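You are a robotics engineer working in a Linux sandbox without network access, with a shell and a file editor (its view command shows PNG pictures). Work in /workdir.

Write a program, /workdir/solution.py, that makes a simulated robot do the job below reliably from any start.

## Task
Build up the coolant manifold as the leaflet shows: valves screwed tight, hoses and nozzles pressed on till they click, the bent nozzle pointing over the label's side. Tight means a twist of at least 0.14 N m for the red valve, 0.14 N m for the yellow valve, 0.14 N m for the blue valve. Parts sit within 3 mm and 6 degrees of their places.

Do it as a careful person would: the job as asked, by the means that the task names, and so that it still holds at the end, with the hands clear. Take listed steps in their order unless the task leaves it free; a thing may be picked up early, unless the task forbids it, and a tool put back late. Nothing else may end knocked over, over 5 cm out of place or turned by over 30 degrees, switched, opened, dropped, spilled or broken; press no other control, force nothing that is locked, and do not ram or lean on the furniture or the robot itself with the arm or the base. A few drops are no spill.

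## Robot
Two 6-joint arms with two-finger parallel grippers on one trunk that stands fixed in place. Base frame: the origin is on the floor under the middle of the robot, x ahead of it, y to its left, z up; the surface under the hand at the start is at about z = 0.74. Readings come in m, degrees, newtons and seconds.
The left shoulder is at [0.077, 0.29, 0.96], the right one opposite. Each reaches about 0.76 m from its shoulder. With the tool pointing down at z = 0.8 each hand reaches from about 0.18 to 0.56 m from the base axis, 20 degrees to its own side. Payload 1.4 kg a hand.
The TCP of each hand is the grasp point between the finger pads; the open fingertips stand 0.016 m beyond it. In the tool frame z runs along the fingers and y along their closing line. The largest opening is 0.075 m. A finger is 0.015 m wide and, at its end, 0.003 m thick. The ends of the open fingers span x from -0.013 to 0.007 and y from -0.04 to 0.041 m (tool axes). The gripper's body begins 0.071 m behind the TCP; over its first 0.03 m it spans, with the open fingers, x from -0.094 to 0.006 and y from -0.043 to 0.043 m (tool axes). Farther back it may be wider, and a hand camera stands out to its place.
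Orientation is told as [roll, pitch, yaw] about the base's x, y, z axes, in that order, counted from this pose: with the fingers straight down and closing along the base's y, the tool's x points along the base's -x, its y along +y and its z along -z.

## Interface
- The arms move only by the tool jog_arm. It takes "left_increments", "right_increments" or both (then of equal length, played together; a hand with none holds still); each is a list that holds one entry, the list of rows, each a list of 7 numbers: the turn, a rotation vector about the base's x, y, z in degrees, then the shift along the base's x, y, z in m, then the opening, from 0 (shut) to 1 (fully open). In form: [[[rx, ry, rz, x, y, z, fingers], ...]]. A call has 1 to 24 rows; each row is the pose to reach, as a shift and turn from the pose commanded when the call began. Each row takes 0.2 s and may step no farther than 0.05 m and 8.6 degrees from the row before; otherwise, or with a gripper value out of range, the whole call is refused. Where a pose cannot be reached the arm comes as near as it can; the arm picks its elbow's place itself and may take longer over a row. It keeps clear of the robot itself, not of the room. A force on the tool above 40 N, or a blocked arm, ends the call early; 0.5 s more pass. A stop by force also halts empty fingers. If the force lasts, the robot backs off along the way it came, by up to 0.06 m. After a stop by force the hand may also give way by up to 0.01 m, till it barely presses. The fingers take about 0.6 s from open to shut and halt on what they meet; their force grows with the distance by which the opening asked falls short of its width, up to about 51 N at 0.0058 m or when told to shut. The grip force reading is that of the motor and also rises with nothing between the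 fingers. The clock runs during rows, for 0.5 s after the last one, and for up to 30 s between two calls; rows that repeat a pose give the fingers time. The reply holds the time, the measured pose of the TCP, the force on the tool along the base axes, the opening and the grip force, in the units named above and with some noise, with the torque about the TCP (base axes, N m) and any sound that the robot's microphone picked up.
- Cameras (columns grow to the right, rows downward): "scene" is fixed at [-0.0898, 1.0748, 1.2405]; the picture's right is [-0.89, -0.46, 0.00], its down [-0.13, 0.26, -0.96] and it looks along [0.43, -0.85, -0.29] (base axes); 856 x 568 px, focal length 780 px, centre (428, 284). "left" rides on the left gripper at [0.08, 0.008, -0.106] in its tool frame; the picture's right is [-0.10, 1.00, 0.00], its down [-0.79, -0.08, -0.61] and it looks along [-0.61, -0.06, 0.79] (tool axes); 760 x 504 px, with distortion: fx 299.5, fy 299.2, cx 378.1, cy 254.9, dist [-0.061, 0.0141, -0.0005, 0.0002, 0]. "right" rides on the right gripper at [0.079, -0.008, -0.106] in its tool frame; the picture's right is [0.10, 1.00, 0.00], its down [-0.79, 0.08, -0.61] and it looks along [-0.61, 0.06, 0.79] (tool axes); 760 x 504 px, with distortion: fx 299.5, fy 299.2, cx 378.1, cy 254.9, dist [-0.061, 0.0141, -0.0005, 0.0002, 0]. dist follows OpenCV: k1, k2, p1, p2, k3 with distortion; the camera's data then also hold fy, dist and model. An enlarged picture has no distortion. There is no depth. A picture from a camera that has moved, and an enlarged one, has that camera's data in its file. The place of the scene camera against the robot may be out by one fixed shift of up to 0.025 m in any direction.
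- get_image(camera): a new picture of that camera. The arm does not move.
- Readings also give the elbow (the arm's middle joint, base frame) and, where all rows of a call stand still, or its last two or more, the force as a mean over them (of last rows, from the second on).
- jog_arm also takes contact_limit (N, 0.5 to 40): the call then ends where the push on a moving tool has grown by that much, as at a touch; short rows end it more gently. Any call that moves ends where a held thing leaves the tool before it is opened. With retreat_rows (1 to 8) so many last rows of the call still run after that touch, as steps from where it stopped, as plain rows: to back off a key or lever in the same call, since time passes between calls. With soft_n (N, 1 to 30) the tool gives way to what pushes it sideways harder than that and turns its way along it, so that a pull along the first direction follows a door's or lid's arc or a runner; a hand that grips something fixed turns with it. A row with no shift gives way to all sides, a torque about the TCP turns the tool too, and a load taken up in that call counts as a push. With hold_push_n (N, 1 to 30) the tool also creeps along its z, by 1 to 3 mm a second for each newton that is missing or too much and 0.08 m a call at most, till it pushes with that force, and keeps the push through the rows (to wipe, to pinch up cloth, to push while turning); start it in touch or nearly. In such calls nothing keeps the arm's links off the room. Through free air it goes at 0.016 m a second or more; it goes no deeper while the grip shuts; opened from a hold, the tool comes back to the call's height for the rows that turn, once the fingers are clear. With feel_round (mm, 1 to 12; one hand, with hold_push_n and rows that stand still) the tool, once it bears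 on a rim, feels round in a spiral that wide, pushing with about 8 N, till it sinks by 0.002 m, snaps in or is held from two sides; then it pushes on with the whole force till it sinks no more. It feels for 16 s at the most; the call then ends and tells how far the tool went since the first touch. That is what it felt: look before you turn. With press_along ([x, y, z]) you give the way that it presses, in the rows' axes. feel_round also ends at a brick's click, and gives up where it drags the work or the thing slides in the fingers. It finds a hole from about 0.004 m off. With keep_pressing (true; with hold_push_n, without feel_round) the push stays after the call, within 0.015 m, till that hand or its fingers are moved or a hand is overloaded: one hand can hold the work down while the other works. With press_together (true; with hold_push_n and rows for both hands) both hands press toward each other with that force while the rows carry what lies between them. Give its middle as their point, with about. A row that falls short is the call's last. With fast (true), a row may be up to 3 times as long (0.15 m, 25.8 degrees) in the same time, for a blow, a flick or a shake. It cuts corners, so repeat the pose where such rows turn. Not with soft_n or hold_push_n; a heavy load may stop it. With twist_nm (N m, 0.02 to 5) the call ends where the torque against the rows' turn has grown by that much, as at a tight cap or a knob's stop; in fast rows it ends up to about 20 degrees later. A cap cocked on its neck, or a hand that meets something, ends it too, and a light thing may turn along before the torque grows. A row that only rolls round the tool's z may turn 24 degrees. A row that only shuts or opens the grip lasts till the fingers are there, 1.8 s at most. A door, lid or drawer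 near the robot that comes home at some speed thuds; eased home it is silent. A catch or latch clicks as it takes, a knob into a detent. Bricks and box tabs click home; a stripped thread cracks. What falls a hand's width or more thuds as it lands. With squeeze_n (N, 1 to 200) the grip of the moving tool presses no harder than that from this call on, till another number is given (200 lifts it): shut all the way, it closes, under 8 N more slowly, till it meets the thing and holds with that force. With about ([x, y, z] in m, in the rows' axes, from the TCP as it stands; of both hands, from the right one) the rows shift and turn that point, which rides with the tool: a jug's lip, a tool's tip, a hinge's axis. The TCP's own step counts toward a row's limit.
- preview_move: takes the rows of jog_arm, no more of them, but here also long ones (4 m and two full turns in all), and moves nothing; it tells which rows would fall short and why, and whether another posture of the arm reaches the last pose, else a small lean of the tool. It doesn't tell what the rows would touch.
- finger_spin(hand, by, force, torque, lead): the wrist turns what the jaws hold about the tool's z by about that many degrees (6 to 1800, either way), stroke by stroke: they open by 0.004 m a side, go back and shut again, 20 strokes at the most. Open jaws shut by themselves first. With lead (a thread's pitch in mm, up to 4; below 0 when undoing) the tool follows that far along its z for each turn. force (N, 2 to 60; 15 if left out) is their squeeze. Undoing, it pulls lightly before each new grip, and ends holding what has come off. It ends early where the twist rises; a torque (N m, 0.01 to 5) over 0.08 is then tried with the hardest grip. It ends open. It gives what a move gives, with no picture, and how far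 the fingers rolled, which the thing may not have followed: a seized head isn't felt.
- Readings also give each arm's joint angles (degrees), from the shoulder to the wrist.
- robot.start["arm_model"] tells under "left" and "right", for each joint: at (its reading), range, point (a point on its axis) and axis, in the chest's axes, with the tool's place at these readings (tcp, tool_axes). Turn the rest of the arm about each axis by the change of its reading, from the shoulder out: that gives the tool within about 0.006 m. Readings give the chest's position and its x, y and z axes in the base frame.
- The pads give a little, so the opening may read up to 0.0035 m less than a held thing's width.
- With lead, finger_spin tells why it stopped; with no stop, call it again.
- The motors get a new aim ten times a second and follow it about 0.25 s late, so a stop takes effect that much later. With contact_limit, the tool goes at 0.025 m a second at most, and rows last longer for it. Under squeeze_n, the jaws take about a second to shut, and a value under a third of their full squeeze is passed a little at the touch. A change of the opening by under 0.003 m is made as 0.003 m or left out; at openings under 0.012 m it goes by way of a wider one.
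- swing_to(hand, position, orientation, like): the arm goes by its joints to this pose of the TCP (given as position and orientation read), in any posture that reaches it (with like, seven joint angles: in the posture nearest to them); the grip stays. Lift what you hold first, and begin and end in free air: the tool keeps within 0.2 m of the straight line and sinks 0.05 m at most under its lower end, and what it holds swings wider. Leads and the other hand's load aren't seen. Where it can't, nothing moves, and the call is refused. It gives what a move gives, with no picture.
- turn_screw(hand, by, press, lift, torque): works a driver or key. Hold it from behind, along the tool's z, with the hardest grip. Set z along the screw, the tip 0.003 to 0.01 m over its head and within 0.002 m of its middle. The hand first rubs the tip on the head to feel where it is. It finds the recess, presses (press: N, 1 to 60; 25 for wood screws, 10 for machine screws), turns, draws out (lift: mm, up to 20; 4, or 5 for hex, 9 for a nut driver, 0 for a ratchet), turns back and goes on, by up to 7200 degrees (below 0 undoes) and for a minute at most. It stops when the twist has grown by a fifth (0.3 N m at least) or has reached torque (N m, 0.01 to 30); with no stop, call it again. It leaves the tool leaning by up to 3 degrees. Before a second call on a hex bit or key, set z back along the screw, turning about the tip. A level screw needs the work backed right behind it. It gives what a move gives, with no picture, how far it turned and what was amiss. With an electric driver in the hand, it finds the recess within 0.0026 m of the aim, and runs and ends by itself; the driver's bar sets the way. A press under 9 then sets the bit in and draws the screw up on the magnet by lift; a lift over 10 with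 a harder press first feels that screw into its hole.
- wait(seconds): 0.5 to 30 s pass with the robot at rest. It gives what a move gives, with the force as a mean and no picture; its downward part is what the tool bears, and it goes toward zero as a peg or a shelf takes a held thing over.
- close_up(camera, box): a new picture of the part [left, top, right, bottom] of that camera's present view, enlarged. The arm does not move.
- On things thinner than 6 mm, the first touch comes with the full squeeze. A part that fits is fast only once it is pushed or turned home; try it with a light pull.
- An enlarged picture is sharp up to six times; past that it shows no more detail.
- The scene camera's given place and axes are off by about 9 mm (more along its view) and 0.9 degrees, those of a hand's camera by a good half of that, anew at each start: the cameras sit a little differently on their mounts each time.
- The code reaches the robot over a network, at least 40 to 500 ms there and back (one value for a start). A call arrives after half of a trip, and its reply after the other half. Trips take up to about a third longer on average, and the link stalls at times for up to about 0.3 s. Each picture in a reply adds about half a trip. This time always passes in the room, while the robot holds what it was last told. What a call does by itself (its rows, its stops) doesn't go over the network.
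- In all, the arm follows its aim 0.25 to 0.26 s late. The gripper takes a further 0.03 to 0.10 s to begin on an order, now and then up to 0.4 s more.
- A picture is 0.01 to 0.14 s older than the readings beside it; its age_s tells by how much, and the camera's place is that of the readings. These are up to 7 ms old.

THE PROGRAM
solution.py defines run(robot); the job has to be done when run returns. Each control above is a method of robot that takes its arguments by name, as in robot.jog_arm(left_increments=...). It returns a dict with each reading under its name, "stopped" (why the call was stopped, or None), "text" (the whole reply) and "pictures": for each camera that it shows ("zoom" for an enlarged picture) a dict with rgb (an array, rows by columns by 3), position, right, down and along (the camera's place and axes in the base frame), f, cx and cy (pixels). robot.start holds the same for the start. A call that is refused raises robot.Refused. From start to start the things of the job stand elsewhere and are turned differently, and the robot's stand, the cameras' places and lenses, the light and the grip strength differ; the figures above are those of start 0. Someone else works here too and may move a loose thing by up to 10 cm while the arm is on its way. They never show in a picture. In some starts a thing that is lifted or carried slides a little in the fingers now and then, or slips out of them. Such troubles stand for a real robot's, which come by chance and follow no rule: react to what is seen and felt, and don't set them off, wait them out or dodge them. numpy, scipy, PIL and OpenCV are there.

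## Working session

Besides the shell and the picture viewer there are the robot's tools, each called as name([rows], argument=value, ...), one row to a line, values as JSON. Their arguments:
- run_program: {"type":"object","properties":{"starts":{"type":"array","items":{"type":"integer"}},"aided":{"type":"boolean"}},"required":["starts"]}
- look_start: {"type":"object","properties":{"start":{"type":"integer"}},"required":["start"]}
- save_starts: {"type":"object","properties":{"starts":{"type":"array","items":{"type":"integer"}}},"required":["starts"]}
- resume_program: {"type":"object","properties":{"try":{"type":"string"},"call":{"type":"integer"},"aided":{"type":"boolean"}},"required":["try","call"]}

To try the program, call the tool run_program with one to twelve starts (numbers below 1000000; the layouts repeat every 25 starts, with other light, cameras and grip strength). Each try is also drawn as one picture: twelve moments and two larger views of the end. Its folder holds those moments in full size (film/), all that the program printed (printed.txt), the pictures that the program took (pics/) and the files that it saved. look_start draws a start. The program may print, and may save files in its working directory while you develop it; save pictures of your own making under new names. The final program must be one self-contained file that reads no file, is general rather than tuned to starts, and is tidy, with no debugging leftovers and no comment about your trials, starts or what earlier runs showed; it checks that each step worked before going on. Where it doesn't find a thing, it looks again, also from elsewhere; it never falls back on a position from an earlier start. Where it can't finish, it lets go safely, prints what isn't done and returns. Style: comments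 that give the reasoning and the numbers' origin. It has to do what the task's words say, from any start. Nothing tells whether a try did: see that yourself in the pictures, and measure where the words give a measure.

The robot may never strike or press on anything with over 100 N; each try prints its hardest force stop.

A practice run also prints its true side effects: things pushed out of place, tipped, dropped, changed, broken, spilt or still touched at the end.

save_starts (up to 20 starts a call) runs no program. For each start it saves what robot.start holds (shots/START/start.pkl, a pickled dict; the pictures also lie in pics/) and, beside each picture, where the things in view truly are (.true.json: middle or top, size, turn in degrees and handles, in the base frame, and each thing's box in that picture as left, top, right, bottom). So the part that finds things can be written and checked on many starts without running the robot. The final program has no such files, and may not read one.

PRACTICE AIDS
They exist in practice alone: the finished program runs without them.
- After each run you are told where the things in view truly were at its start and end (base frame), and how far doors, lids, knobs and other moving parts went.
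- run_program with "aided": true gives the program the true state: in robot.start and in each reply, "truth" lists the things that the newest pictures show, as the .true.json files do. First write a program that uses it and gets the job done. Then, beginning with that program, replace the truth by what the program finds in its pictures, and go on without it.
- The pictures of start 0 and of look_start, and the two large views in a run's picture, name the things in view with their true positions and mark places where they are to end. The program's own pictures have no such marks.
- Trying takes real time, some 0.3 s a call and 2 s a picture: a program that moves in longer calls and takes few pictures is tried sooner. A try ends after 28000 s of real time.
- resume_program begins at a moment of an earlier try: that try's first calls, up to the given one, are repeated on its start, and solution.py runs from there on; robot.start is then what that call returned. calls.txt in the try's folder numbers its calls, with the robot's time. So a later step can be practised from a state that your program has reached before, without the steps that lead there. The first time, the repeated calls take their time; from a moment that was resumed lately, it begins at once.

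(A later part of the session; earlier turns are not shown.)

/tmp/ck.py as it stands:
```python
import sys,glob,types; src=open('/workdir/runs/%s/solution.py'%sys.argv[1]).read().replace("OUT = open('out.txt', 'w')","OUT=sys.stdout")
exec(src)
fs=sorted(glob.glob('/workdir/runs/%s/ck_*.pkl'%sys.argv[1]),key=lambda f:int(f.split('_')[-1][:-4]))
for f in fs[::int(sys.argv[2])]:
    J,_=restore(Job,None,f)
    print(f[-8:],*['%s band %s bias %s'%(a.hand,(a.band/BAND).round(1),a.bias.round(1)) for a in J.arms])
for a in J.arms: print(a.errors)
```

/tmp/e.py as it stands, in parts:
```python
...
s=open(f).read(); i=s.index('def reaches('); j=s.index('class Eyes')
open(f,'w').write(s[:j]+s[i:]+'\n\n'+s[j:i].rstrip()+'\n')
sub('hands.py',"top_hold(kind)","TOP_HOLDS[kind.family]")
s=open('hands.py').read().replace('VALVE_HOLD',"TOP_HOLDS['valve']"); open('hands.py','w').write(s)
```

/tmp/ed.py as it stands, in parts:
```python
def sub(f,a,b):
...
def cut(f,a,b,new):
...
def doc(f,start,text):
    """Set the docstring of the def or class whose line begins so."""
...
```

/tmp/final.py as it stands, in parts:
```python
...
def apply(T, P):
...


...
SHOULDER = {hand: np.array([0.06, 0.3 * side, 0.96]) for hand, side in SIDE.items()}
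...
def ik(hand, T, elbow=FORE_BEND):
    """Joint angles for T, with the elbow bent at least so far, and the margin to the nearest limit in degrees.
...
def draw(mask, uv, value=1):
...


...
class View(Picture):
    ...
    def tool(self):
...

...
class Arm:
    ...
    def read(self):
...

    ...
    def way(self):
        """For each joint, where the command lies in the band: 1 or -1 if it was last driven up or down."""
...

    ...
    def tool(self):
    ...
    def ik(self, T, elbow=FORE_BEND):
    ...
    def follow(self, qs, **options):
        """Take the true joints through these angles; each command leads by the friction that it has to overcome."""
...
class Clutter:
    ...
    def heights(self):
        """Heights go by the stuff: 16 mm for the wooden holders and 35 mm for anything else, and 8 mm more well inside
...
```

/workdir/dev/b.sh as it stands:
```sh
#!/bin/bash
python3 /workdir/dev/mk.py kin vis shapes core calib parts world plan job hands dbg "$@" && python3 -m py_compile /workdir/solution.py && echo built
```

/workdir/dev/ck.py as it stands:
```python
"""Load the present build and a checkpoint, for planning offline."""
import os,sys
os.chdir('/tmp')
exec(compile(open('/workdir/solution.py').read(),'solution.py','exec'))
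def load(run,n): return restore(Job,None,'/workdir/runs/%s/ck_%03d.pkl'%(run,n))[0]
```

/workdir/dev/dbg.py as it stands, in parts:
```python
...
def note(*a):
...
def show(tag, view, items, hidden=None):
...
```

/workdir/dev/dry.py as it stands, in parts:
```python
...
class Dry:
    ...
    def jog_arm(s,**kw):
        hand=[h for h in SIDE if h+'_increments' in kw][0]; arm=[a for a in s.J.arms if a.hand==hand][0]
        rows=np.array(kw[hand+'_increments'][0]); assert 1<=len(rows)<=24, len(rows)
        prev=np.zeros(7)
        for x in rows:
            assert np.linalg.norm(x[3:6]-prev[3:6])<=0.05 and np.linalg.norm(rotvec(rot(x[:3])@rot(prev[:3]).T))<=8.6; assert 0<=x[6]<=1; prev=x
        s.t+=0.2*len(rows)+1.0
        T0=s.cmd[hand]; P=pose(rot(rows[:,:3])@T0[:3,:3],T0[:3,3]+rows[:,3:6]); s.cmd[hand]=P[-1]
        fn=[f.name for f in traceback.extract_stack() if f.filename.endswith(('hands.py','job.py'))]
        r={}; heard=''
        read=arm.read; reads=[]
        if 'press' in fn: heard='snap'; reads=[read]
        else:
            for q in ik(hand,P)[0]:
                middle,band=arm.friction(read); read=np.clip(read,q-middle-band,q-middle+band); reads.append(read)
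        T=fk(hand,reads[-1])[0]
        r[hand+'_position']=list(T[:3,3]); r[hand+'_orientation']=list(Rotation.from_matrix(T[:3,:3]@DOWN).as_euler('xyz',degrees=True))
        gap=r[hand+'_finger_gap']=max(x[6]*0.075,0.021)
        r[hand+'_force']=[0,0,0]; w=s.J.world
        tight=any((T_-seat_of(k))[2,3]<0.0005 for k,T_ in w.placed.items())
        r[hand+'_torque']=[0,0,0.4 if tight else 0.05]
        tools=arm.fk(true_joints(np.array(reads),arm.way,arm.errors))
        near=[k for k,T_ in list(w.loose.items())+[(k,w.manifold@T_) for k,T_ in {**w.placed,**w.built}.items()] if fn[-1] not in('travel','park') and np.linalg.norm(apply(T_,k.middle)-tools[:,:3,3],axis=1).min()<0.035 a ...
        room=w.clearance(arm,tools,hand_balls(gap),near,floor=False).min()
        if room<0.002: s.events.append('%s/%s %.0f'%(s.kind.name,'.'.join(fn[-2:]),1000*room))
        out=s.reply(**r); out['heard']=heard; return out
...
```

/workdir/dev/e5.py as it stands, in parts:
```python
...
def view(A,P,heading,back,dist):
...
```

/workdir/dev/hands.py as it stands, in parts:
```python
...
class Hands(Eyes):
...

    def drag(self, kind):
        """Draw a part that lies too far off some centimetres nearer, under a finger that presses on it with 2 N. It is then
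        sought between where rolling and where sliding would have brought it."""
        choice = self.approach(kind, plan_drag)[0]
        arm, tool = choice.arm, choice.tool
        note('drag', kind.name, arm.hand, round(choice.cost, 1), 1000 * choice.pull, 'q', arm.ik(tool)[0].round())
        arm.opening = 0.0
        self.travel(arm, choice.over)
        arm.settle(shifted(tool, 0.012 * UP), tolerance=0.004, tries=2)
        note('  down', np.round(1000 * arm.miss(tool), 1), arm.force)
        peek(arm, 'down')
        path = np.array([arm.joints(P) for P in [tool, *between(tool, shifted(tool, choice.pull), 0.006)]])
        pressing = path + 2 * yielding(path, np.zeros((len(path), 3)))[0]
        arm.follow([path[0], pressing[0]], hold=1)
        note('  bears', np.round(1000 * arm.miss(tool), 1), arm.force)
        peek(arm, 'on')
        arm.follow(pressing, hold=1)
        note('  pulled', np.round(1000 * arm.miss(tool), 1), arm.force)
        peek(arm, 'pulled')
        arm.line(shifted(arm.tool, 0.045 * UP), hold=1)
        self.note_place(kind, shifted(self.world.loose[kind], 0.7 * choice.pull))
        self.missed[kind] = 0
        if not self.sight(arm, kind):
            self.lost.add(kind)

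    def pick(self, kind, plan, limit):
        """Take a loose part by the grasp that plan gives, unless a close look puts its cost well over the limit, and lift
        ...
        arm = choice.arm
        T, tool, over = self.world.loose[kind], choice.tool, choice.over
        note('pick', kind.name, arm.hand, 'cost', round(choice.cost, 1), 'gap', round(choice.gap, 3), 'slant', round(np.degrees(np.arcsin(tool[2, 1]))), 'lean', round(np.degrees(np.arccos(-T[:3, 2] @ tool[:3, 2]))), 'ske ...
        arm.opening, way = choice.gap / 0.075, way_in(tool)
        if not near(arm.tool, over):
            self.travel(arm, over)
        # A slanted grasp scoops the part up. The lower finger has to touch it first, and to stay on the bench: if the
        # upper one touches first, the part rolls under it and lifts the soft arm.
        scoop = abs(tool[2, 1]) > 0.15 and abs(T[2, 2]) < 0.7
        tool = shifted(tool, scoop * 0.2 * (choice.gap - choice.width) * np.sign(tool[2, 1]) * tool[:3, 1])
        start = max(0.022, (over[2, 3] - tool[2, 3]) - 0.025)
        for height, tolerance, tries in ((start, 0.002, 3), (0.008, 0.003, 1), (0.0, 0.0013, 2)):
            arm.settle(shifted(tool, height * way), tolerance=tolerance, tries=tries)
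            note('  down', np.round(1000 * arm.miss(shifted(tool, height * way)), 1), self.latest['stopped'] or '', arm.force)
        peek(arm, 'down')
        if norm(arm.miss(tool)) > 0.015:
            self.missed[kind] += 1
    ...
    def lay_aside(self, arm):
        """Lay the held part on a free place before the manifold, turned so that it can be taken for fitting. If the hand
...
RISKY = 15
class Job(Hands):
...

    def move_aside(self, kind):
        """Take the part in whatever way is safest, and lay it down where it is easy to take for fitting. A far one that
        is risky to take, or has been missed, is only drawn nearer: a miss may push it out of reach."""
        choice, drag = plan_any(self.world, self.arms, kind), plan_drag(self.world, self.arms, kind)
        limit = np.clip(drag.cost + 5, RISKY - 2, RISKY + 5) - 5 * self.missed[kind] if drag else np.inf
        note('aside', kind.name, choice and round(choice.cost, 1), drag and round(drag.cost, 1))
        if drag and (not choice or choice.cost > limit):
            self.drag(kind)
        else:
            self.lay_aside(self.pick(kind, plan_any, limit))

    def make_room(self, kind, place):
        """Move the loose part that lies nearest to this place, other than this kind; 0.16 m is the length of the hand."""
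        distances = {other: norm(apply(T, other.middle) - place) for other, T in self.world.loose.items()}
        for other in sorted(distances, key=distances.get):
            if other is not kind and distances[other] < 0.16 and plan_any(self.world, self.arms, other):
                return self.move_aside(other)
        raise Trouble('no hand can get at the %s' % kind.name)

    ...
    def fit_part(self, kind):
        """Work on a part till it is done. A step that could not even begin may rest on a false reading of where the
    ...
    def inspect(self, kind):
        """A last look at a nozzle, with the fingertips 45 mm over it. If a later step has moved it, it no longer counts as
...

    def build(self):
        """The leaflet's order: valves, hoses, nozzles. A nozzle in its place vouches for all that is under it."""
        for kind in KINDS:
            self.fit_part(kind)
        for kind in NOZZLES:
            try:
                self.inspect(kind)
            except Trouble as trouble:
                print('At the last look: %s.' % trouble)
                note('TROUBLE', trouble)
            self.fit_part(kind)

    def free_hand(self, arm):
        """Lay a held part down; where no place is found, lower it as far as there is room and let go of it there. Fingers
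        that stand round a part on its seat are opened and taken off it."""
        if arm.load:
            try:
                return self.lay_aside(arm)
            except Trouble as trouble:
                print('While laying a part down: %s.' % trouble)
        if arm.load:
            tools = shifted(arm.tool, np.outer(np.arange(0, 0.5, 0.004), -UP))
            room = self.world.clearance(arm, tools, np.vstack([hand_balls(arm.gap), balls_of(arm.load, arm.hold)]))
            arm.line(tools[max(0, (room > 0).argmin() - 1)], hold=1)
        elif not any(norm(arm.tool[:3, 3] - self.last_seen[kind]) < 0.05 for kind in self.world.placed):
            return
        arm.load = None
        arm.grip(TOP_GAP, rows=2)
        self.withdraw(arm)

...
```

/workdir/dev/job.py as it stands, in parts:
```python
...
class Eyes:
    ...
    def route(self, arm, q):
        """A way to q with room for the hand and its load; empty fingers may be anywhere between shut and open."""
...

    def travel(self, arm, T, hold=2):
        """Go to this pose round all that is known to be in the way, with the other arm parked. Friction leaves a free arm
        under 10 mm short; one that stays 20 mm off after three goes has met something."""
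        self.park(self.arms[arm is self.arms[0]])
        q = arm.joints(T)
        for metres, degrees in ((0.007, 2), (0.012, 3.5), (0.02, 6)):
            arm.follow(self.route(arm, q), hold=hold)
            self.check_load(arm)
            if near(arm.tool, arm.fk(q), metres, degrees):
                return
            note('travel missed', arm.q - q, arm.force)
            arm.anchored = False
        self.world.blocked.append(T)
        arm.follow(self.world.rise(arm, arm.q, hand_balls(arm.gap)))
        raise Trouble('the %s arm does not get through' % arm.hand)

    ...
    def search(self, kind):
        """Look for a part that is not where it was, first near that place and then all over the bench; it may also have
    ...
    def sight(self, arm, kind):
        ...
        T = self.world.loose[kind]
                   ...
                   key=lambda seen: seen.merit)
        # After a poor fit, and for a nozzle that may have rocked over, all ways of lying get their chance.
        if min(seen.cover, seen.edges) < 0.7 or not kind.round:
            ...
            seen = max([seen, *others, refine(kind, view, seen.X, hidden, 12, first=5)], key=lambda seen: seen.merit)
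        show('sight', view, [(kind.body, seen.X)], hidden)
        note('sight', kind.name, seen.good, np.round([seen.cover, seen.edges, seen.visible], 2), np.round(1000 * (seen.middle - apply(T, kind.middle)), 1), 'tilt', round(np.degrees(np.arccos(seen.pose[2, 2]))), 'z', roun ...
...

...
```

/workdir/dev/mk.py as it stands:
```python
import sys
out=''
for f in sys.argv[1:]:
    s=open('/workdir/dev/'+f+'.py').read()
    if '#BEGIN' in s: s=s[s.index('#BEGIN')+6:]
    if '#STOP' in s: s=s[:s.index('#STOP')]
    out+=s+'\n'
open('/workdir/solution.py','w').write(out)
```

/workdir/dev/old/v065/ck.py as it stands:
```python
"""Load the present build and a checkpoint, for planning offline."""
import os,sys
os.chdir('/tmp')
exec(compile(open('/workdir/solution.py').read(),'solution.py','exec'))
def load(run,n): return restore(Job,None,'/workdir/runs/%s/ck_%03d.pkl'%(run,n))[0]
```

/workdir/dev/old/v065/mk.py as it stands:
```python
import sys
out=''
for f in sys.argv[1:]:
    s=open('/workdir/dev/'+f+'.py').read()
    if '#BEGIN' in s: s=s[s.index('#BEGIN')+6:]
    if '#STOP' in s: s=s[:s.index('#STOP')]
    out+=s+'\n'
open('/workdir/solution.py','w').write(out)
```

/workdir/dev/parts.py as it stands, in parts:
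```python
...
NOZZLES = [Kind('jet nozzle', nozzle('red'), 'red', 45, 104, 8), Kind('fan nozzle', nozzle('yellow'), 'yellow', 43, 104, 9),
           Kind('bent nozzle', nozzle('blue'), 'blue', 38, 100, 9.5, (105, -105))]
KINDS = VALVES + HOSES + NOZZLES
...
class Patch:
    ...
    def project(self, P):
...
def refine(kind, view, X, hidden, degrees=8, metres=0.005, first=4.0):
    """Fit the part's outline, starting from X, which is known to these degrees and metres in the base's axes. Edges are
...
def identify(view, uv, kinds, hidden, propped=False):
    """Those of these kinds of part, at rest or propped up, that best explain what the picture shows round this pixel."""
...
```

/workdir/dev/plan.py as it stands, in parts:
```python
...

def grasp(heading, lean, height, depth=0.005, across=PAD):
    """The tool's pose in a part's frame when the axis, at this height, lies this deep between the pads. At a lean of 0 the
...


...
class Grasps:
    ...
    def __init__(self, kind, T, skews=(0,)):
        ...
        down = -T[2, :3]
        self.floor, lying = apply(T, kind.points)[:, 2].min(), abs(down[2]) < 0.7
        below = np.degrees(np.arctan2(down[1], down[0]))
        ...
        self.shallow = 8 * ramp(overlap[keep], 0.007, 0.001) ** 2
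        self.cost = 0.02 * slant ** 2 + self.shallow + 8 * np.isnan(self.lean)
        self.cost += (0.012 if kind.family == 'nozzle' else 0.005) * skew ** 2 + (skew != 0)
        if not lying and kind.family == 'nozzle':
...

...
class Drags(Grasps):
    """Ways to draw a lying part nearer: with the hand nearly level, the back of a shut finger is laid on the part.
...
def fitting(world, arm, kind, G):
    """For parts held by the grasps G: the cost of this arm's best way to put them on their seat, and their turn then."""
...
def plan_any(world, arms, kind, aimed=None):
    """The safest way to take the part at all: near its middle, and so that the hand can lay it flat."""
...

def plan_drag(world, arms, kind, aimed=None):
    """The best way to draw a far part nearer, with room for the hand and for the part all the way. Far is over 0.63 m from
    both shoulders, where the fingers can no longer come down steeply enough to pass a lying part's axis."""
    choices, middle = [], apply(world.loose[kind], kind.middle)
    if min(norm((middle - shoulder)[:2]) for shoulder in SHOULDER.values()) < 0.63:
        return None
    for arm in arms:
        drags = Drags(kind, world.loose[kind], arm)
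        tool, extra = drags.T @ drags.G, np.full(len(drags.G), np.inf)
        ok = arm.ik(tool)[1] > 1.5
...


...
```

View /tmp/m.png

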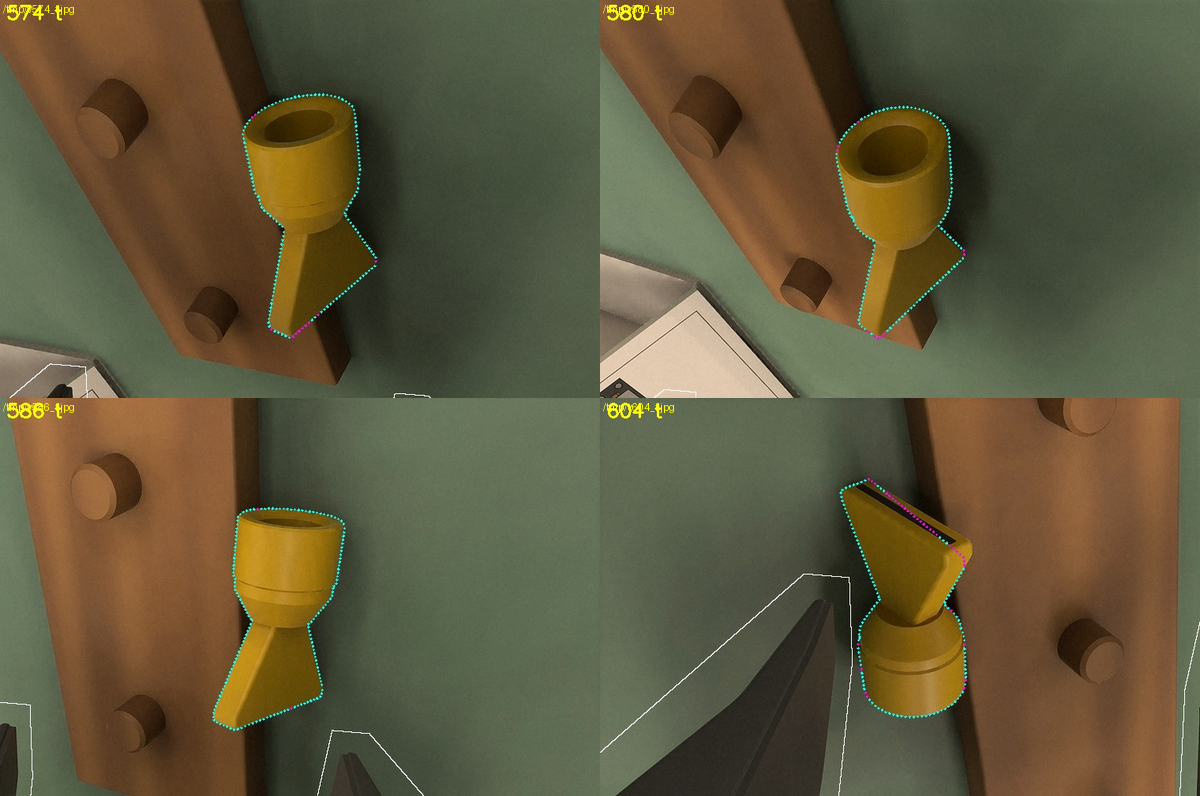

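```bash
cd /workdir/dev; python3 - <<'E'
exec(open('/tmp/ed.py').read())
cut('job.py',"        # After a poor fit, and for a nozzle that may have rocked over","        show('sight'",'''        # After a poor fit, and for a nozzle that may have rocked over, all ways of lying get their chance; a part that fits
        # none of them may have come to lean on something.
        for propped in (False, True):
            if min(seen.cover, seen.edges) < 0.7 or not (kind.round or propped):
                note('doubt', propped, np.round([seen.cover, seen.edges, seen.visible], 2))
                others = identify(view, view.project(middle), [kind], hidden, propped)
                seen = max([seen, *others, refine(kind, view, seen.X, hidden, 12, first=5)], key=lambda seen: seen.merit)
''')
cut('plan.py',"def plan_drag(","        tool, extra = drags.T",'''def plan_drag(world, arms, kind, aimed=None):
    """The best way to draw a lying part toward the robot, with room for the hand and for the part all the way."""
    choices, middle = [], apply(world.loose[kind], kind.middle)
    for arm in arms if is_lying(world.loose[kind]) else ():
        drags = Drags(kind, world.loose[kind], arm)
''')
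sub('plan.py',"def grasp(heading,",'''def is_lying(T):
    """Whether a part's axis is nearer to level than to upright."""
    return abs(T[2, 2]) < 0.7


def grasp(heading,''')
sub('plan.py',"apply(T, kind.points)[:, 2].min(), abs(down[2]) < 0.7","apply(T, kind.points)[:, 2].min(), is_lying(T)")
sub('hands.py',"scoop = abs(tool[2, 1]) > 0.15 and abs(T[2, 2]) < 0.7","scoop = abs(tool[2, 1]) > 0.15 and is_lying(T)")
sub('plan.py',"        self.cost = 0.02 * slant ** 2 + self.shallow + 8 * np.isnan(self.lean)\n",
"        # The jet's point, 6 mm across and down on the bench, gives a finger little to push against.\n        self.cost = 0.02 * slant ** 2 + self.shallow + (16 if kind is NOZZLES[0] else 8) * np.isnan(self.lean)\n")
cut('hands.py',"    def move_aside(self, kind):","    def make_room(",'''    def move_aside(self, kind):
        """Take the part in whatever way is safest, and lay it down where it is easy to take for fitting. If that is risky
        or has failed, it is only drawn a little way into the open. Over 0.63 m from both shoulders even a poor drag will
        do, as a miss might push the part out of reach."""
        choice, drag = plan_any(self.world, self.arms, kind), plan_drag(self.world, self.arms, kind)
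        far = min(norm((self.last_seen[kind] - shoulder)[:2]) for shoulder in SHOULDER.values()) > 0.63
        limit = np.clip(drag.cost + 5, RISKY - 2, RISKY + 5 if far else np.inf) - 5 * self.missed[kind] if drag else np.inf
        note('aside', kind.name, choice and round(choice.cost, 1), drag and round(drag.cost, 1))
        if drag and (not choice or choice.cost > limit):
            self.drag(kind)
        else:
            self.lay_aside(self.pick(kind, plan_any, limit))

''')
doc('hands.py','def drag(','''Draw a part that lies too far off, or hard by something, some centimetres toward the robot, under a finger that presses on it with 2 N. It is then sought between where rolling and where sliding would have brought it.''')
E
./b.sh y2; cat >> /tmp/t2.py <<'E'
    t=time.time(); c=plan_drag(J.world,J.arms,kind); print('drag',c and (c.cost,c.arm.hand,c.pull,c.arm.ik(c.tool)[0]),time.time()-t)
E
cd /tmp; python3 t2.py | grep -v "^  "; grep -n "^ *57[0-4] " /workdir/runs/068_start812/calls.txt
```

```text
built
574 1.1508448123931885
plan_direct (np.float64(37.28844130106767), np.float64(0.036), 'right', np.float64(-35.528229337036976))
plan_any (np.float64(19.615780906466014), np.float64(0.056999999999999995), 'right', np.float64(15.631884699930042))
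drag (np.float64(27.182192609362446), 'right', array([-0.01, -0.  ,  0.  ]), array([ -6.13,  41.82, 134.94, -48.35,  -7.74,  83.91])) 3.847249746322632
580 2.276003837585449
plan_direct (np.float64(40.111287632746766), np.float64(0.036), 'right', np.float64(-35.579320928831066))
plan_any (np.float64(21.192133729800837), np.float64(0.056999999999999995), 'right', np.float64(15.754250471825712))
drag (np.float64(27.744650406214284), 'right', array([-0.01, -0.  ,  0.  ]), array([ -5.96,  39.95, 132.45, -40.  ,  -7.12,  83.55])) 3.4840779304504395
586 1.9327077865600586
plan_direct (np.float64(37.244572709880956), np.float64(0.036), 'right', np.float64(-35.51871272275637))
plan_any (np.float64(20.471359333713554), np.float64(0.056999999999999995), 'right', np.float64(16.321389567910778))
drag (np.float64(27.520256376105017), 'right', array([-0.01, -0.  ,  0.  ]), array([ -5.81,  39.71, 132.46, -39.77,  -7.11,  83.55])) 3.519388437271118
604 1.6984069347381592
plan_direct (np.float64(33.68291353226118), np.float64(0.036), 'right', np.float64(-35.17971068442489))
plan_any (np.float64(23.45401727516167), np.float64(0.043206856587368773), 'right', np.float64(29.346920336692282))
drag (np.float64(36.61374445721265), 'right', array([-0.02, -0.01,  0.  ]), array([-16.7 ,  58.34, 123.15, -64.34, -47.37,  69.33])) 3.809392213821411
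570:570 1159.5 s get_image
571:571 1161.7 s jog_arm
572:572 1161.8 s get_image
573:573 1181.5 s jog_arm
574:574 1181.6 s close_up
```

```bash
cd /workdir/dev; echo "068_start812" > resume.txt; ./b.sh y2
```

```text
built
```

resume_program(try="068_start812", call=572)

```text
start 812: the program ran to its end; ended at 1467 s after 162 calls; force stops 0; side effects: none; picture: runs/069_start812/film.png
truly, at the start (base frame, m): red valve middle [0.327, 0.057, 0.753], turned -28.0 degrees; long jointed hose middle [0.58, -0.36, 0.798], turned -90.0 degrees; jet nozzle middle [0.679, -0.255, 0.748], turned -26.0 degrees; yellow valve middle [0.608, 0.297, 0.753], turned 22.0 degrees; short jointed hose middle [0.444, 0.045, 0.751], turned 90.0 degrees; fan nozzle middle [0.511, -0.466, 0.749], turned 3.0 degrees; blue valve middle [0.589, 0.126, 0.753], turned 175.0 degrees; medium jointed hose middle [0.571, -0.016, 0.751], turned 13.0 degrees; bent nozzle middle [0.407, -0.148, 0.749], turned 178.0 degrees; valve block middle [0.47, 0.23, 0.748], turned -90.0 degrees; scrap tray middle [0.46, 0.46, 0.754], turned -90.0 degrees; hose board middle [0.58, -0.3, 0.751], turned -90.0 degrees
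truly, at the end (base frame, m): red valve middle [0.48, 0.045, 0.804], turned 108.0 degrees; long jointed hose middle [0.48, 0.045, 0.868], turned -121.0 degrees; yellow valve middle [0.48, -0.03, 0.804], turned 116.0 degrees; short jointed hose middle [0.48, -0.03, 0.852], turned 155.0 degrees; fan nozzle middle [0.48, -0.03, 0.891], turned -92.0 degrees; blue valve middle [0.48, -0.105, 0.804], turned -140.0 degrees; medium jointed hose middle [0.48, -0.105, 0.86], turned -140.0 degrees; bent nozzle middle [0.474, -0.105, 0.905], turned -88.0 degrees; scrap tray middle [0.46, 0.46, 0.754], turned -90.0 degrees; cone head middle [0.44, 0.62, 0.784], turned -90.0 degrees; valve block middle [0.47, 0.23, 0.748], turned -90.0 degrees; rusty bearing middle [0.54, 0.63, 0.746], turned -90.0 degrees; hose board middle [0.58, -0.3, 0.751], turned -90.0 degrees
Trying again: the bent nozzle is harder to take than it seemed.
All nine parts are fitted and checked.
```

```bash
cd /workdir/dev; grep -v "^\[[0-9]* [0-9]*s\]   " ../runs/069_start812/out.txt | cut -c1-160 | head -50; for s in 814 810 819 809; do echo == $s; grep -v "^\[[0-9]* [0-9]*s\]   " ../runs/068_start$s/out.txt | cut -c1-160 | grep -B6 -A3 TROUBLE; done
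```

```text
[0 0s] resume 1161.8 /workdir/runs/068_start812/ck_572.pkl
[572 1162s] next fan nozzle 32.0 15
[572 1162s] aside fan nozzle 23.4 26.0
[574 1182s] doubt False [0.61 0.14 1.  ]
[574 1182s] doubt True [0.61 0.14 1.  ]
[574 1182s] sight fan nozzle True [0.86 0.94 1.  ] [-2.8 -0.6  1.1] tilt 81 z 750.5
[576 1188s] doubt False [0.85 0.92 1.  ]
[576 1188s] sight fan nozzle True [0.85 0.92 1.  ] [ 0.3 -2.6  0.6] tilt 81 z 751.1
[576 1188s] pick fan nozzle right cost 28.0 gap 0.043 slant -30 lean 102 skew 15 q [ -0.  36. 126. -20. -16. -69.]
[588 1207s] lay fan nozzle [ 420.   -320.    751.95] heading -90 q [ -6.  22. 147. -19.   4.  93.]
[596 1224s] next fan nozzle 12.2 27
[598 1227s] doubt False [0.75 0.85 1.  ]
[598 1227s] sight fan nozzle True [0.73 0.97 1.  ] [-0.3 -6.4  0.7] tilt 105 z 749.7
[598 1227s] pick fan nozzle right cost 10.7 gap 0.036 slant 12 lean 80 skew 0 q [-21.  38. 118.  21. -27.  69.]
[611 1244s] held fan nozzle 1.0 [ 0.   0.1  0.1  0.   1.7 -0.1] gap 0.0208
[611 1244s] put fan nozzle [1.81] [180.]
[614 1251s] held fan nozzle 0.96 [ 0.9 -0.   0.   0.2  0.  -0. ] gap 0.0208
[618 1255s] held fan nozzle 0.93 [ 0.1  0.   0.  -0.   0.  -0. ] gap 0.0208
[631 1272s] above fan nozzle right 15.0 70.0 -45.0 110.0
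[634 1280s] gauge [0.93 0.69 1.  ] [-0.1 -0.6  0.9] [ 0.1 -0.1  0.4] tilt 1.0 turn 178.1
[637 1284s] gauge [0.89 0.5  1.  ] [-0.1 -0.6  0.5] [ 0.1 -0.   0. ] tilt 1.3 turn 177.8
[638 1286s] next bent nozzle 11.4 15
[641 1294s] doubt False [0.83 0.97 1.  ]
[641 1294s] sight bent nozzle True [0.83 0.99 1.  ] [1.6 1.5 1.5] tilt 99 z 750.9
[641 1294s] TROUBLE the bent nozzle is harder to take than it seemed
[641 1294s] next bent nozzle 20.9 10
[641 1294s] aside bent nozzle 1.2 1.3
[647 1312s] doubt False [0.74 0.89 1.  ]
[647 1312s] sight bent nozzle True [0.74 0.89 1.  ] [-2.3  0.3 -0.4] tilt 99 z 750.5
[647 1312s] pick bent nozzle left cost 1.3 gap 0.036 slant 6 lean 55 skew 0 q [-54.  53.  91.  -8.  -6.   2.]
[653 1322s] lay bent nozzle [ 300.   -160.    752.35] heading 105 q [-63.  46. 107. -20.  -0.  15.]
[654 1327s] travel missed [-0.63  0.11  0.34  0.4  -0.21  0.16] [-0.7  0.6  0.7]
[662 1337s] next bent nozzle 8.5 27
[667 1351s] doubt False [0.83 0.99 1.  ]
[667 1351s] sight bent nozzle True [0.83 0.99 1.  ] [ 0.3 -1.3  4.1] tilt 99 z 753.6
[667 1351s] pick bent nozzle right cost 8.9 gap 0.036 slant 12 lean 75 skew 0 q [ 44.  44. 108.  52.  14. -56.]
[678 1364s] held bent nozzle 0.99 [ 0.4  6.6  0.7  1.8  1.  -0.3] gap 0.0208
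[678 1364s] put bent nozzle [1.67] [280.]
[681 1371s] held bent nozzle 0.79 [ 0.5 -0.  -0.   0.2  0.   0. ] gap 0.0208
[685 1375s] held bent nozzle 0.71 [ 0.2 -0.   0.  -0.   0.  -0. ] gap 0.0208
[695 1391s] above bent nozzle left 50.0 -70.0 -70.0 15.0
[699 1402s] gauge [0.99 0.76 1.  ] [-0.2  0.5 -0.1] [-0.1 -0.  -0.2] tilt 0.5 turn -80.3
[702 1406s] gauge [0.93 0.52 1.  ] [-0.1  0.4 -0. ] [-0.1 -0.  -0. ] tilt 1.1 turn -81.6
[710 1417s] gauge [0.89 0.3  1.  ] [ 0.1 -0.1  0.1] [ 0.  -0.1  0.1] tilt 0.1 turn 7.6
[710 1417s] above bent nozzle right 10.0 20.0 -75.0 125.0
[713 1429s] travel missed [ 0.99 -0.96  0.21 -0.35  0.13  0.85] [2.4 0.8 1.2]
[716 1431s] gauge [0.93 0.8  1.  ] [-0.6 -0.3  1.3] [-0.  -0.   0.5] tilt 0.3 turn 2.6
[719 1435s] gauge [0.96 0.66 1.  ] [-0.7 -0.3  1.2] [-0.  -0.1  0.6] tilt 0.5 turn 2.3
[723 1445s] gauge [0.99 0.78 1.  ] [-0.6  0.5  0. ] [-0.  -0.  -0.7] tilt 1.0 turn 38.3
[726 1455s] travel missed [ 0.91 -0.08 -0.21 -0.36  0.09  0.24] [-2.3 -1.3 -1.6]
== 814
[556 1280s] aside bent nozzle 0.5 None
[558 1287s] doubt [0.8  0.98 1.  ]
[558 1287s] sight bent nozzle True [0.84 0.98 1.  ] [ 0.  -3.8 -0.8] tilt 100 z 748.5
[558 1287s] pick bent nozzle right cost 0.7 gap 0.036 slant 0 lean 140 skew 0 q [ 17.  33. 128. -19.  12.  15.]
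[565 1302s] lay bent nozzle [ 420.   -320.    751.06] heading -90 q [ 11.  42. 104.  44.  38. 104.]
[566 1309s] STOP stopped in row 14 (right hand): the held thing left the tool; the commanded pose is now the measured one [ 11.  29.  94.  64.  37. 104.]
[566 1309s] TROUBLE the bent nozzle is not in the fingers
[571 1318s] found bent nozzle [ 451.54 -175.57  749.79] [  29.1   122.73 -124.33] [  0.97   0.85 254.78]
[571 1318s] next bent nozzle None 15
[571 1318s] aside bent nozzle 4.0 None
--
[584 1347s] lay bent nozzle [ 420.   -280.    751.72] heading 105 q [-10.  39. 109.  30. -11.  64.]
[591 1364s] next bent nozzle 8.2 27
[594 1372s] doubt [0.84 0.99 1.  ]
[594 1372s] sight bent nozzle True [0.84 0.99 1.  ] [2.8 5.2 1.2] tilt 100 z 750.7
[594 1372s] pick bent nozzle right cost 8.4 gap 0.036 slant -12 lean 75 skew 0 q [ 21.  35. 126.   9.  26. -87.]
[607 1393s] held bent nozzle 0.12 [-2.8 -1.6  0.1  2.9 -0.3 -0.3] gap 0.0233
[607 1393s] TROUBLE the bent nozzle sits oddly in the fingers
[607 1393s] lay bent nozzle [ 420.   -280.    751.99] heading 105 q [ 20.  37. 121.  17.  25. -86.]
[614 1407s] next bent nozzle 8.5 39
[616 1410s] doubt [0.85 0.97 1.  ]
== 810
[587 1158s] gauge [0.76 0.38 1.  ] [-0.2 -0.4  0.2] [-0.1  0.   0.1] tilt 0.8 turn 0.9
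[588 1160s] next bent nozzle 8.1 27
[591 1167s] doubt [0.81 0.99 1.  ]
[591 1167s] sight bent nozzle True [0.81 0.99 1.  ] [-1.7  1.9  3.6] tilt 101 z 753.1
[591 1167s] pick bent nozzle right cost 8.5 gap 0.036 slant 12 lean 75 skew 0 q [ 24.  31. 134.   5. -27.  86.]
[602 1181s] held bent nozzle 0.2 [23.9  1.6  0.4  1.6  0.3  0.6] gap 0.0232
[602 1181s] TROUBLE the bent nozzle sits oddly in the fingers
[602 1181s] lay bent nozzle [270.   -80.   755.45] heading -60 q [ 28.  37. 121.  32. -24.  86.]
[609 1192s] next bent nozzle 9.3 39
[611 1194s] doubt [0.85 0.77 1.  ]
== 819
[325 785s] gauge [0.94 0.85 1.  ] [-0.5 -0.3  1.1] [-0.1  0.1  0.9] tilt 1.1 turn 119.2
[334 800s] gauge [0.94 0.88 1.  ] [-0.5 -0.2  0.1] [-0.1  0.1 -0. ] tilt 0.4 turn 119.1
[335 803s] next short hose 23.5 15
[335 803s] aside short hose 1.6 None
[339 818s] doubt [-0.38  0.5   0.05]
[339 818s] sight short hose False [-0.38  0.5   0.05] [ 43.3 -13.5   1.5] tilt 92 z 751.5
[339 818s] TROUBLE the short hose is not where it was
[341 828s] travel missed [ 0.99 -0.47  0.96 -0.31 -0.31  0.58] [-1.9 -3.3 -1.4]
[346 834s] found short hose [413.58  56.64 750.51] [-39.91  63.64   0.49] [  0.75   0.82 360.38]
[346 834s] next short hose 8.2 15
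== 809
[334 751s] above long hose right 30.0 35.0 15.0 55.0
[336 753s] gauge [0.94 0.88 0.98] [-0.4 -0.2  1.3] [-0.1  0.   1.1] tilt 0.5 turn 0.3
[343 764s] gauge [0.96 0.84 1.  ] [-0.4 -0.2  0.3] [-0.1  0.1  0.1] tilt 0.1 turn 0.4
[344 767s] next short hose 2.5 15
[346 773s] doubt [-1.  0.  1.]
[346 773s] sight short hose False [-1.  0.  1.] [ 0.9 -0.1  0.1] tilt 89 z 750.4
[346 773s] TROUBLE the short hose is not where it was
[350 781s] found short hose [ 492.55 -245.81  750.84] [ 66.55 -44.04   0.58] [  0.84   0.75 208.05]
[350 781s] next short hose 11.6 15
[352 787s] sight short hose True [0.8  0.91 1.  ] [-0.1  0.6  0. ] tilt 90 z 750.9
--
[642 1276s] gauge [0.99 0.78 1.  ] [-0.4  0.1 -0.8] [-0.1 -0.1 -1.2] tilt 1.0 turn -9.5
[644 1282s] travel missed [-0.2   0.78 -1.01 -0.04  0.92  1.64] [ 0.7 -1.   0.5]
[646 1285s] travel missed [-0.07 -1.12 -1.13  0.68 -0.28 -0.13] [ 1.2 -0.9 -0.2]
[649 1287s] gauge [0.69 0.82 1.  ] [-0.3  0.2  0.1] [-0.   0.  -0.2] tilt 0.6 turn 7.6
[649 1287s] above fan nozzle right 40.0 80.0 55.0 95.0
[652 1298s] gauge [0.93 0.73 0.67] [-0.4 -0.2  0. ] [-0.3  0.  -0.1] tilt 1.8 turn 0.5
[655 1303s] TROUBLE the fan nozzle cannot be seen from here
[655 1303s] above fan nozzle right 40.0 75.0 55.0 95.0
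[657 1305s] gauge [0.8  0.64 0.7 ] [-0.5 -0.3  0.1] [-0.5  0.1 -0. ] tilt 1.5 turn 1.0
[660 1311s] gauge [0.84 0.82 1.  ] [-0.6 -0.3  0.9] [ 0.  -0.   0.1] tilt 0.6 turn 0.7
```

```bash
cd /workdir; python3 - <<'E'
import glob,re
import numpy as np
for d in sorted(glob.glob('/workdir/runs/0[56]*_start*')):
    try: L=open(d+'/out.txt').read().split('\n')
    except: continue
    for i,l in enumerate(L):
        if 'is not in the fingers' in l and 'TROUBLE' in l:
            prev=[k for k in L[max(0,i-12):i] if re.search(r'\] (lay|put|pick|above) ',k)]
            stop=[k for k in L[i-2:i] if 'STOP' in k]
            f=[k for k in L[i+1:i+30] if '] found' in k]
            print(d.split('/')[-1], prev[-1].split('] ',1)[1][:22] if prev else '', '|', stop[0].split('STOP')[1][:22] if stop else '', '|', f[0].split('] ',1)[1][:75] if f else 'NOT FOUND')
E
```

```text
053_start309 pick jet nozzle right  |  stopped in row 1 (rig | NOT FOUND
054_start309 pick jet nozzle right  |  stopped in row 7 (rig | found jet nozzle [ 738.17 -255.56  747.81] [ 28.84 -30.39 -62.17] [  0.74  
056_start405 lay yellow valve [360. |  stopped in row 17 (le | found yellow valve [372.82 182.56 750.85] [  6.92  14.27 -43.27] [  0.84   
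056_start405 put short hose [0.07]  |  stopped in row 12 (ri | found short hose [ 435.98 -195.33  749.42] [  41.3   -74.17 -148.77] [  0.5
056_start405 pick jet nozzle right  |  stopped in row 7 (rig | found jet nozzle [ 399.95 -340.43  747.89] [ 23.04 -22.58 -75.61] [  0.86  
056_start405 lay fan nozzle [ 330.  |  stopped in row 8 (rig | found fan nozzle [ 420.43 -147.06  749.02] [  71.91  133.36 -100.03] [  0.9
056_start405 lay bent nozzle [ 330. |  stopped in row 7 (rig | found bent nozzle [ 423.28 -375.6   749.58] [  94.06 -101.42  -42.97] [  0.
060_start616 lay jet nozzle [ 300.  |  stopped in row 22 (ri | found jet nozzle [ 297.05 -252.1   748.18] [ -0.66 -22.43 -44.52] [  0.84  
060_start622 put blue valve [0.42]  |  stopped in row 5 (lef | found blue valve [403.65 352.73 752.42] [  66.61   10.97 -138.75] [  0.71  
064_start609 lay blue valve [300.   |  stopped in row 6 (lef | found blue valve [252.12  28.82 751.49] [-48.5  116.32 -63.73] [  0.56   0.
064_start609  |  stopped in row 10 (le | found bent nozzle [ 528.05 -102.96  909.24] [ 35.41 -28.8   68.61] [  0.83 
064_start619 put fan nozzle [0.87]  |  stopped in row 5 (rig | found fan nozzle [ 499.66 -190.96  749.37] [  28.72   24.8  -144.73] [  0.8
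064_start620 put red valve [0.08] [ |  stopped in row 11 (le | found red valve [419.3  163.52 751.96] [  16.17 -115.39 -124.52] [  0.81   
064_start635 pick jet nozzle right  |  stopped in row 8 (rig | found jet nozzle [ 435.76 -236.58  747.6 ] [ 11.62  72.66 -73.3 ] [  0.82  
064_start638 pick red valve left co |  stopped in row 7 (lef | found red valve [340.05  90.51 751.88] [ -9.16 -11.94 -63.54] [  0.71   0.9
064_start638 lay yellow valve [ 300 |  stopped in row 5 (rig | found yellow valve [271.99 -83.2  752.62] [-32.81  48.28  -8.59] [  0.8    
064_start638 put short hose [0.15]  |  stopped in row 10 (ri | found short hose [ 440.98 -255.39  749.62] [  12.01   -6.   -138.99] [  0.8
065_start708 lay red valve [360.    |  stopped in row 12 (le | found red valve [334.75 171.04 752.5 ] [-87.31 -64.61 -75.  ] [  0.69   0.9
065_start714 put red valve [0.8] [3 |  stopped in row 7 (lef | found red valve [413.24 316.84 752.81] [ 24.25  58.05 -81.9 ] [  0.76   0.8
065_start714 pick short hose right  |  stopped in row 4 (rig | found short hose [657.19 -80.84 748.75] [ 12.94 -12.66 -39.86] [  0.75   0.
065_start714 lay bent nozzle [ 420. |  stopped in row 20 (ri | found bent nozzle [ 427.18 -132.31  749.94] [  7.37 170.3  -48.84] [  0.99 
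065_start722 put medium hose [0.25] |  stopped in row 12 (ri | found medium hose [371.49 136.56 750.28] [ -17.59  173.2  -174.52] [  0.75 
065_start722 pick fan nozzle right  |  stopped in row 6 (rig | found fan nozzle [ 277.8  -127.33  747.72] [  9.99 -13.47 -68.41] [  0.91  
068_start812 put blue valve [0.11]  |  stopped in row 18 (ri | found blue valve [362.69 -61.55 751.4 ] [ -80.88   -1.76 -201.91] [  0.82  
068_start812 put fan nozzle [1.78]  |  stopped in row 11 (ri | found fan nozzle [ 529.36 -269.08  749.37] [  40.81  -48.35 -216.21] [  0.8
068_start814 lay bent nozzle [ 420. |  stopped in row 14 (ri | found bent nozzle [ 451.54 -175.57  749.79] [  29.1   122.73 -124.33] [  0.
```

```bash
cd /tmp; cat > t3.py <<'E'
exec(open('/workdir/dev/ck.py').read())
import glob
ims=[]
for run in ('068_start812','068_start823','068_start819','068_start822'):
    n=int(sorted(glob.glob(f'/workdir/runs/{run}/ck_*'))[0][-7:-4]); J=load(run,n); c=J.world.clutter
    H=c.heights(); free=c.votes[...,0]>c.votes[...,1]
    img=np.zeros(H.shape+(3,),'u1'); img[free]=(60,140,60); img[H>0]=np.stack([40+0*H,60+H*600,120+H*400],-1)[H>0].clip(0,255)
    for k,T in J.world.loose.items():
        m=np.zeros(H.shape,'u1'); draw(m,((apply(T,k.points)[:,:2]-c.CORNER)/c.CELL)[:,::-1]); img[m>0]=(255,255,255)
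    for x in np.arange(0.2,0.95,0.1): img[int((x-0.15)/c.CELL),::4]=200
    for y in np.arange(-0.6,0.7,0.1): img[::4,int((y+0.7)/c.CELL)]=200
    ims.append(img[::-1,::-1])
cv2.imwrite('/tmp/m.png',cv2.resize(np.vstack([np.hstack(ims[:2]),np.hstack(ims[2:])]),None,fx=1.3,fy=1.3,interpolation=0))
E
python3 t3.py
```

```text
(no output)
```

View /tmp/m.png

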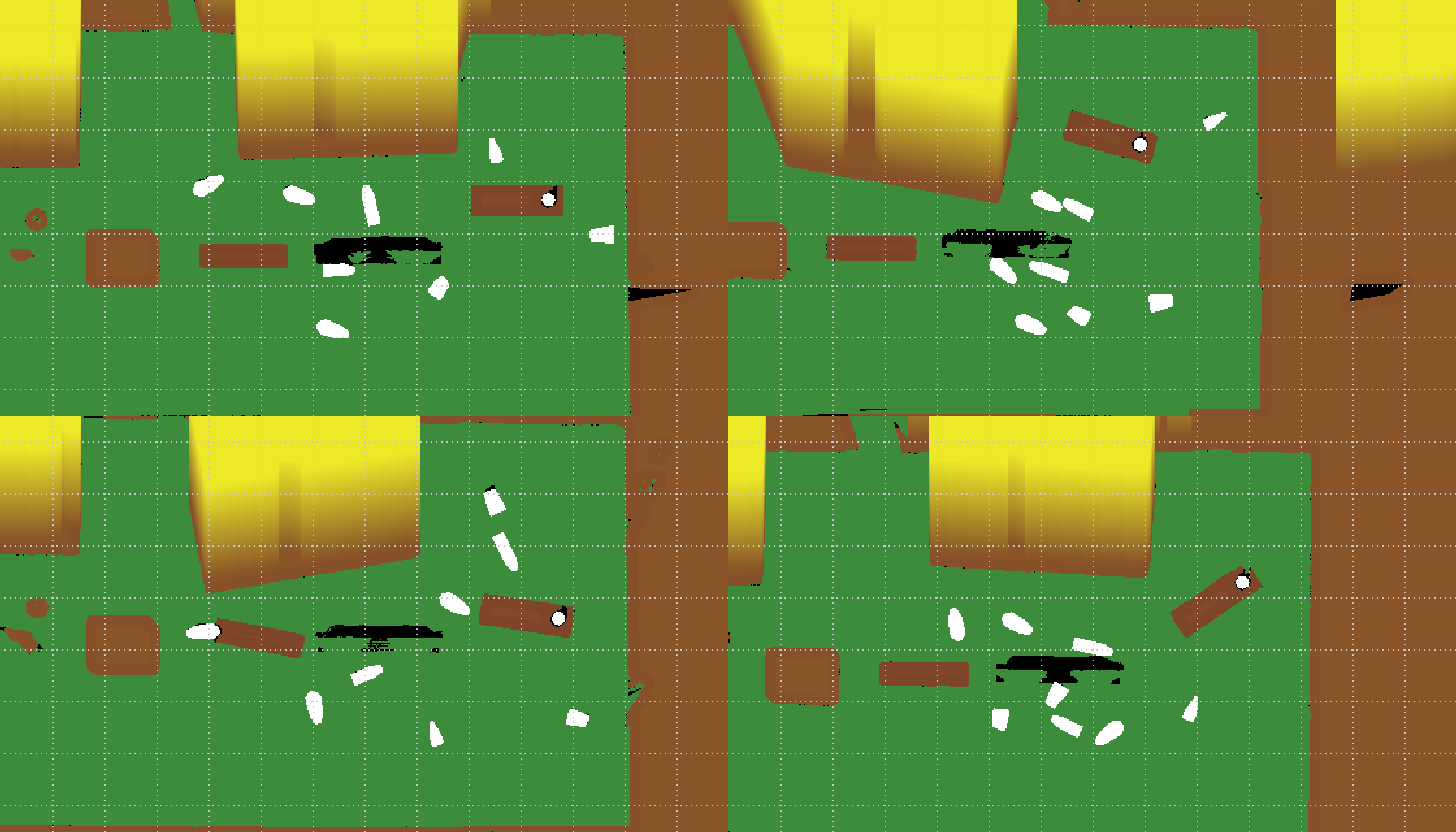

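```bash
cd /workdir/dev; python3 - <<'E'
exec(open('/tmp/ed.py').read())
sub('job.py',"arm.follow(self.route(arm, q), hold=hold)","arm.follow(self.route(arm, q), hold=hold, step=0.03 if arm.load else 0.045)")
doc('job.py','def travel(','''Go to this pose round all that is known to be in the way, with the other arm parked. A part is carried at 0.15 m a second, so that it won't roll far if it slips. Friction leaves a free arm under 10 mm short; one that stays 20 mm off after three goes has met something.''')
cut('hands.py',"    def build(self):","    def free_hand(",'''    def build(self):
        """The leaflet's order: valves, hoses, nozzles. A nozzle in its place vouches for all that is under it. Mending one
        may brush its neighbour, so the last looks go round till all three have passed in a row."""
        for kind in KINDS:
            self.fit_part(kind)
        passed = 0
        for kind in 4 * NOZZLES:
            try:
                self.inspect(kind)
            except Trouble as trouble:
                print('At the last look: %s.' % trouble)
                note('TROUBLE', trouble)
            passed = passed + 1 if kind in self.world.built else 1
            self.fit_part(kind)
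            if passed == len(NOZZLES):
                break

''')
E
./b.sh y2; python3 dry.py 3 23
```

```text
built
L3 ok cpu 65 sim 1060 calls 495 lays 5 above 6 early ['jet nozzle', 'fan nozzle'] risky [] trouble [] touch ['bent nozzle/advance.press_from_above -1', 'bent nozzle/advance.press_from_above 1', 'bent nozzle/advance.press_from_above 2', 'bent nozzle/press_from_above.let_go -1', 'bent nozzle/press_from_above.let_go 1']
L23 ok cpu 55 sim 1037 calls 481 lays 3 above 6 early [] risky ['red valve 11 s-18'] trouble [] touch ['bent nozzle/advance.press_from_above -0', 'bent nozzle/advance.press_from_above 1', 'bent nozzle/press_from_above.let_go -0', 'bent nozzle/press_from_above.let_go 2', 'red valve/advance.pick 0', 'red valve/advance.pick 1']
```

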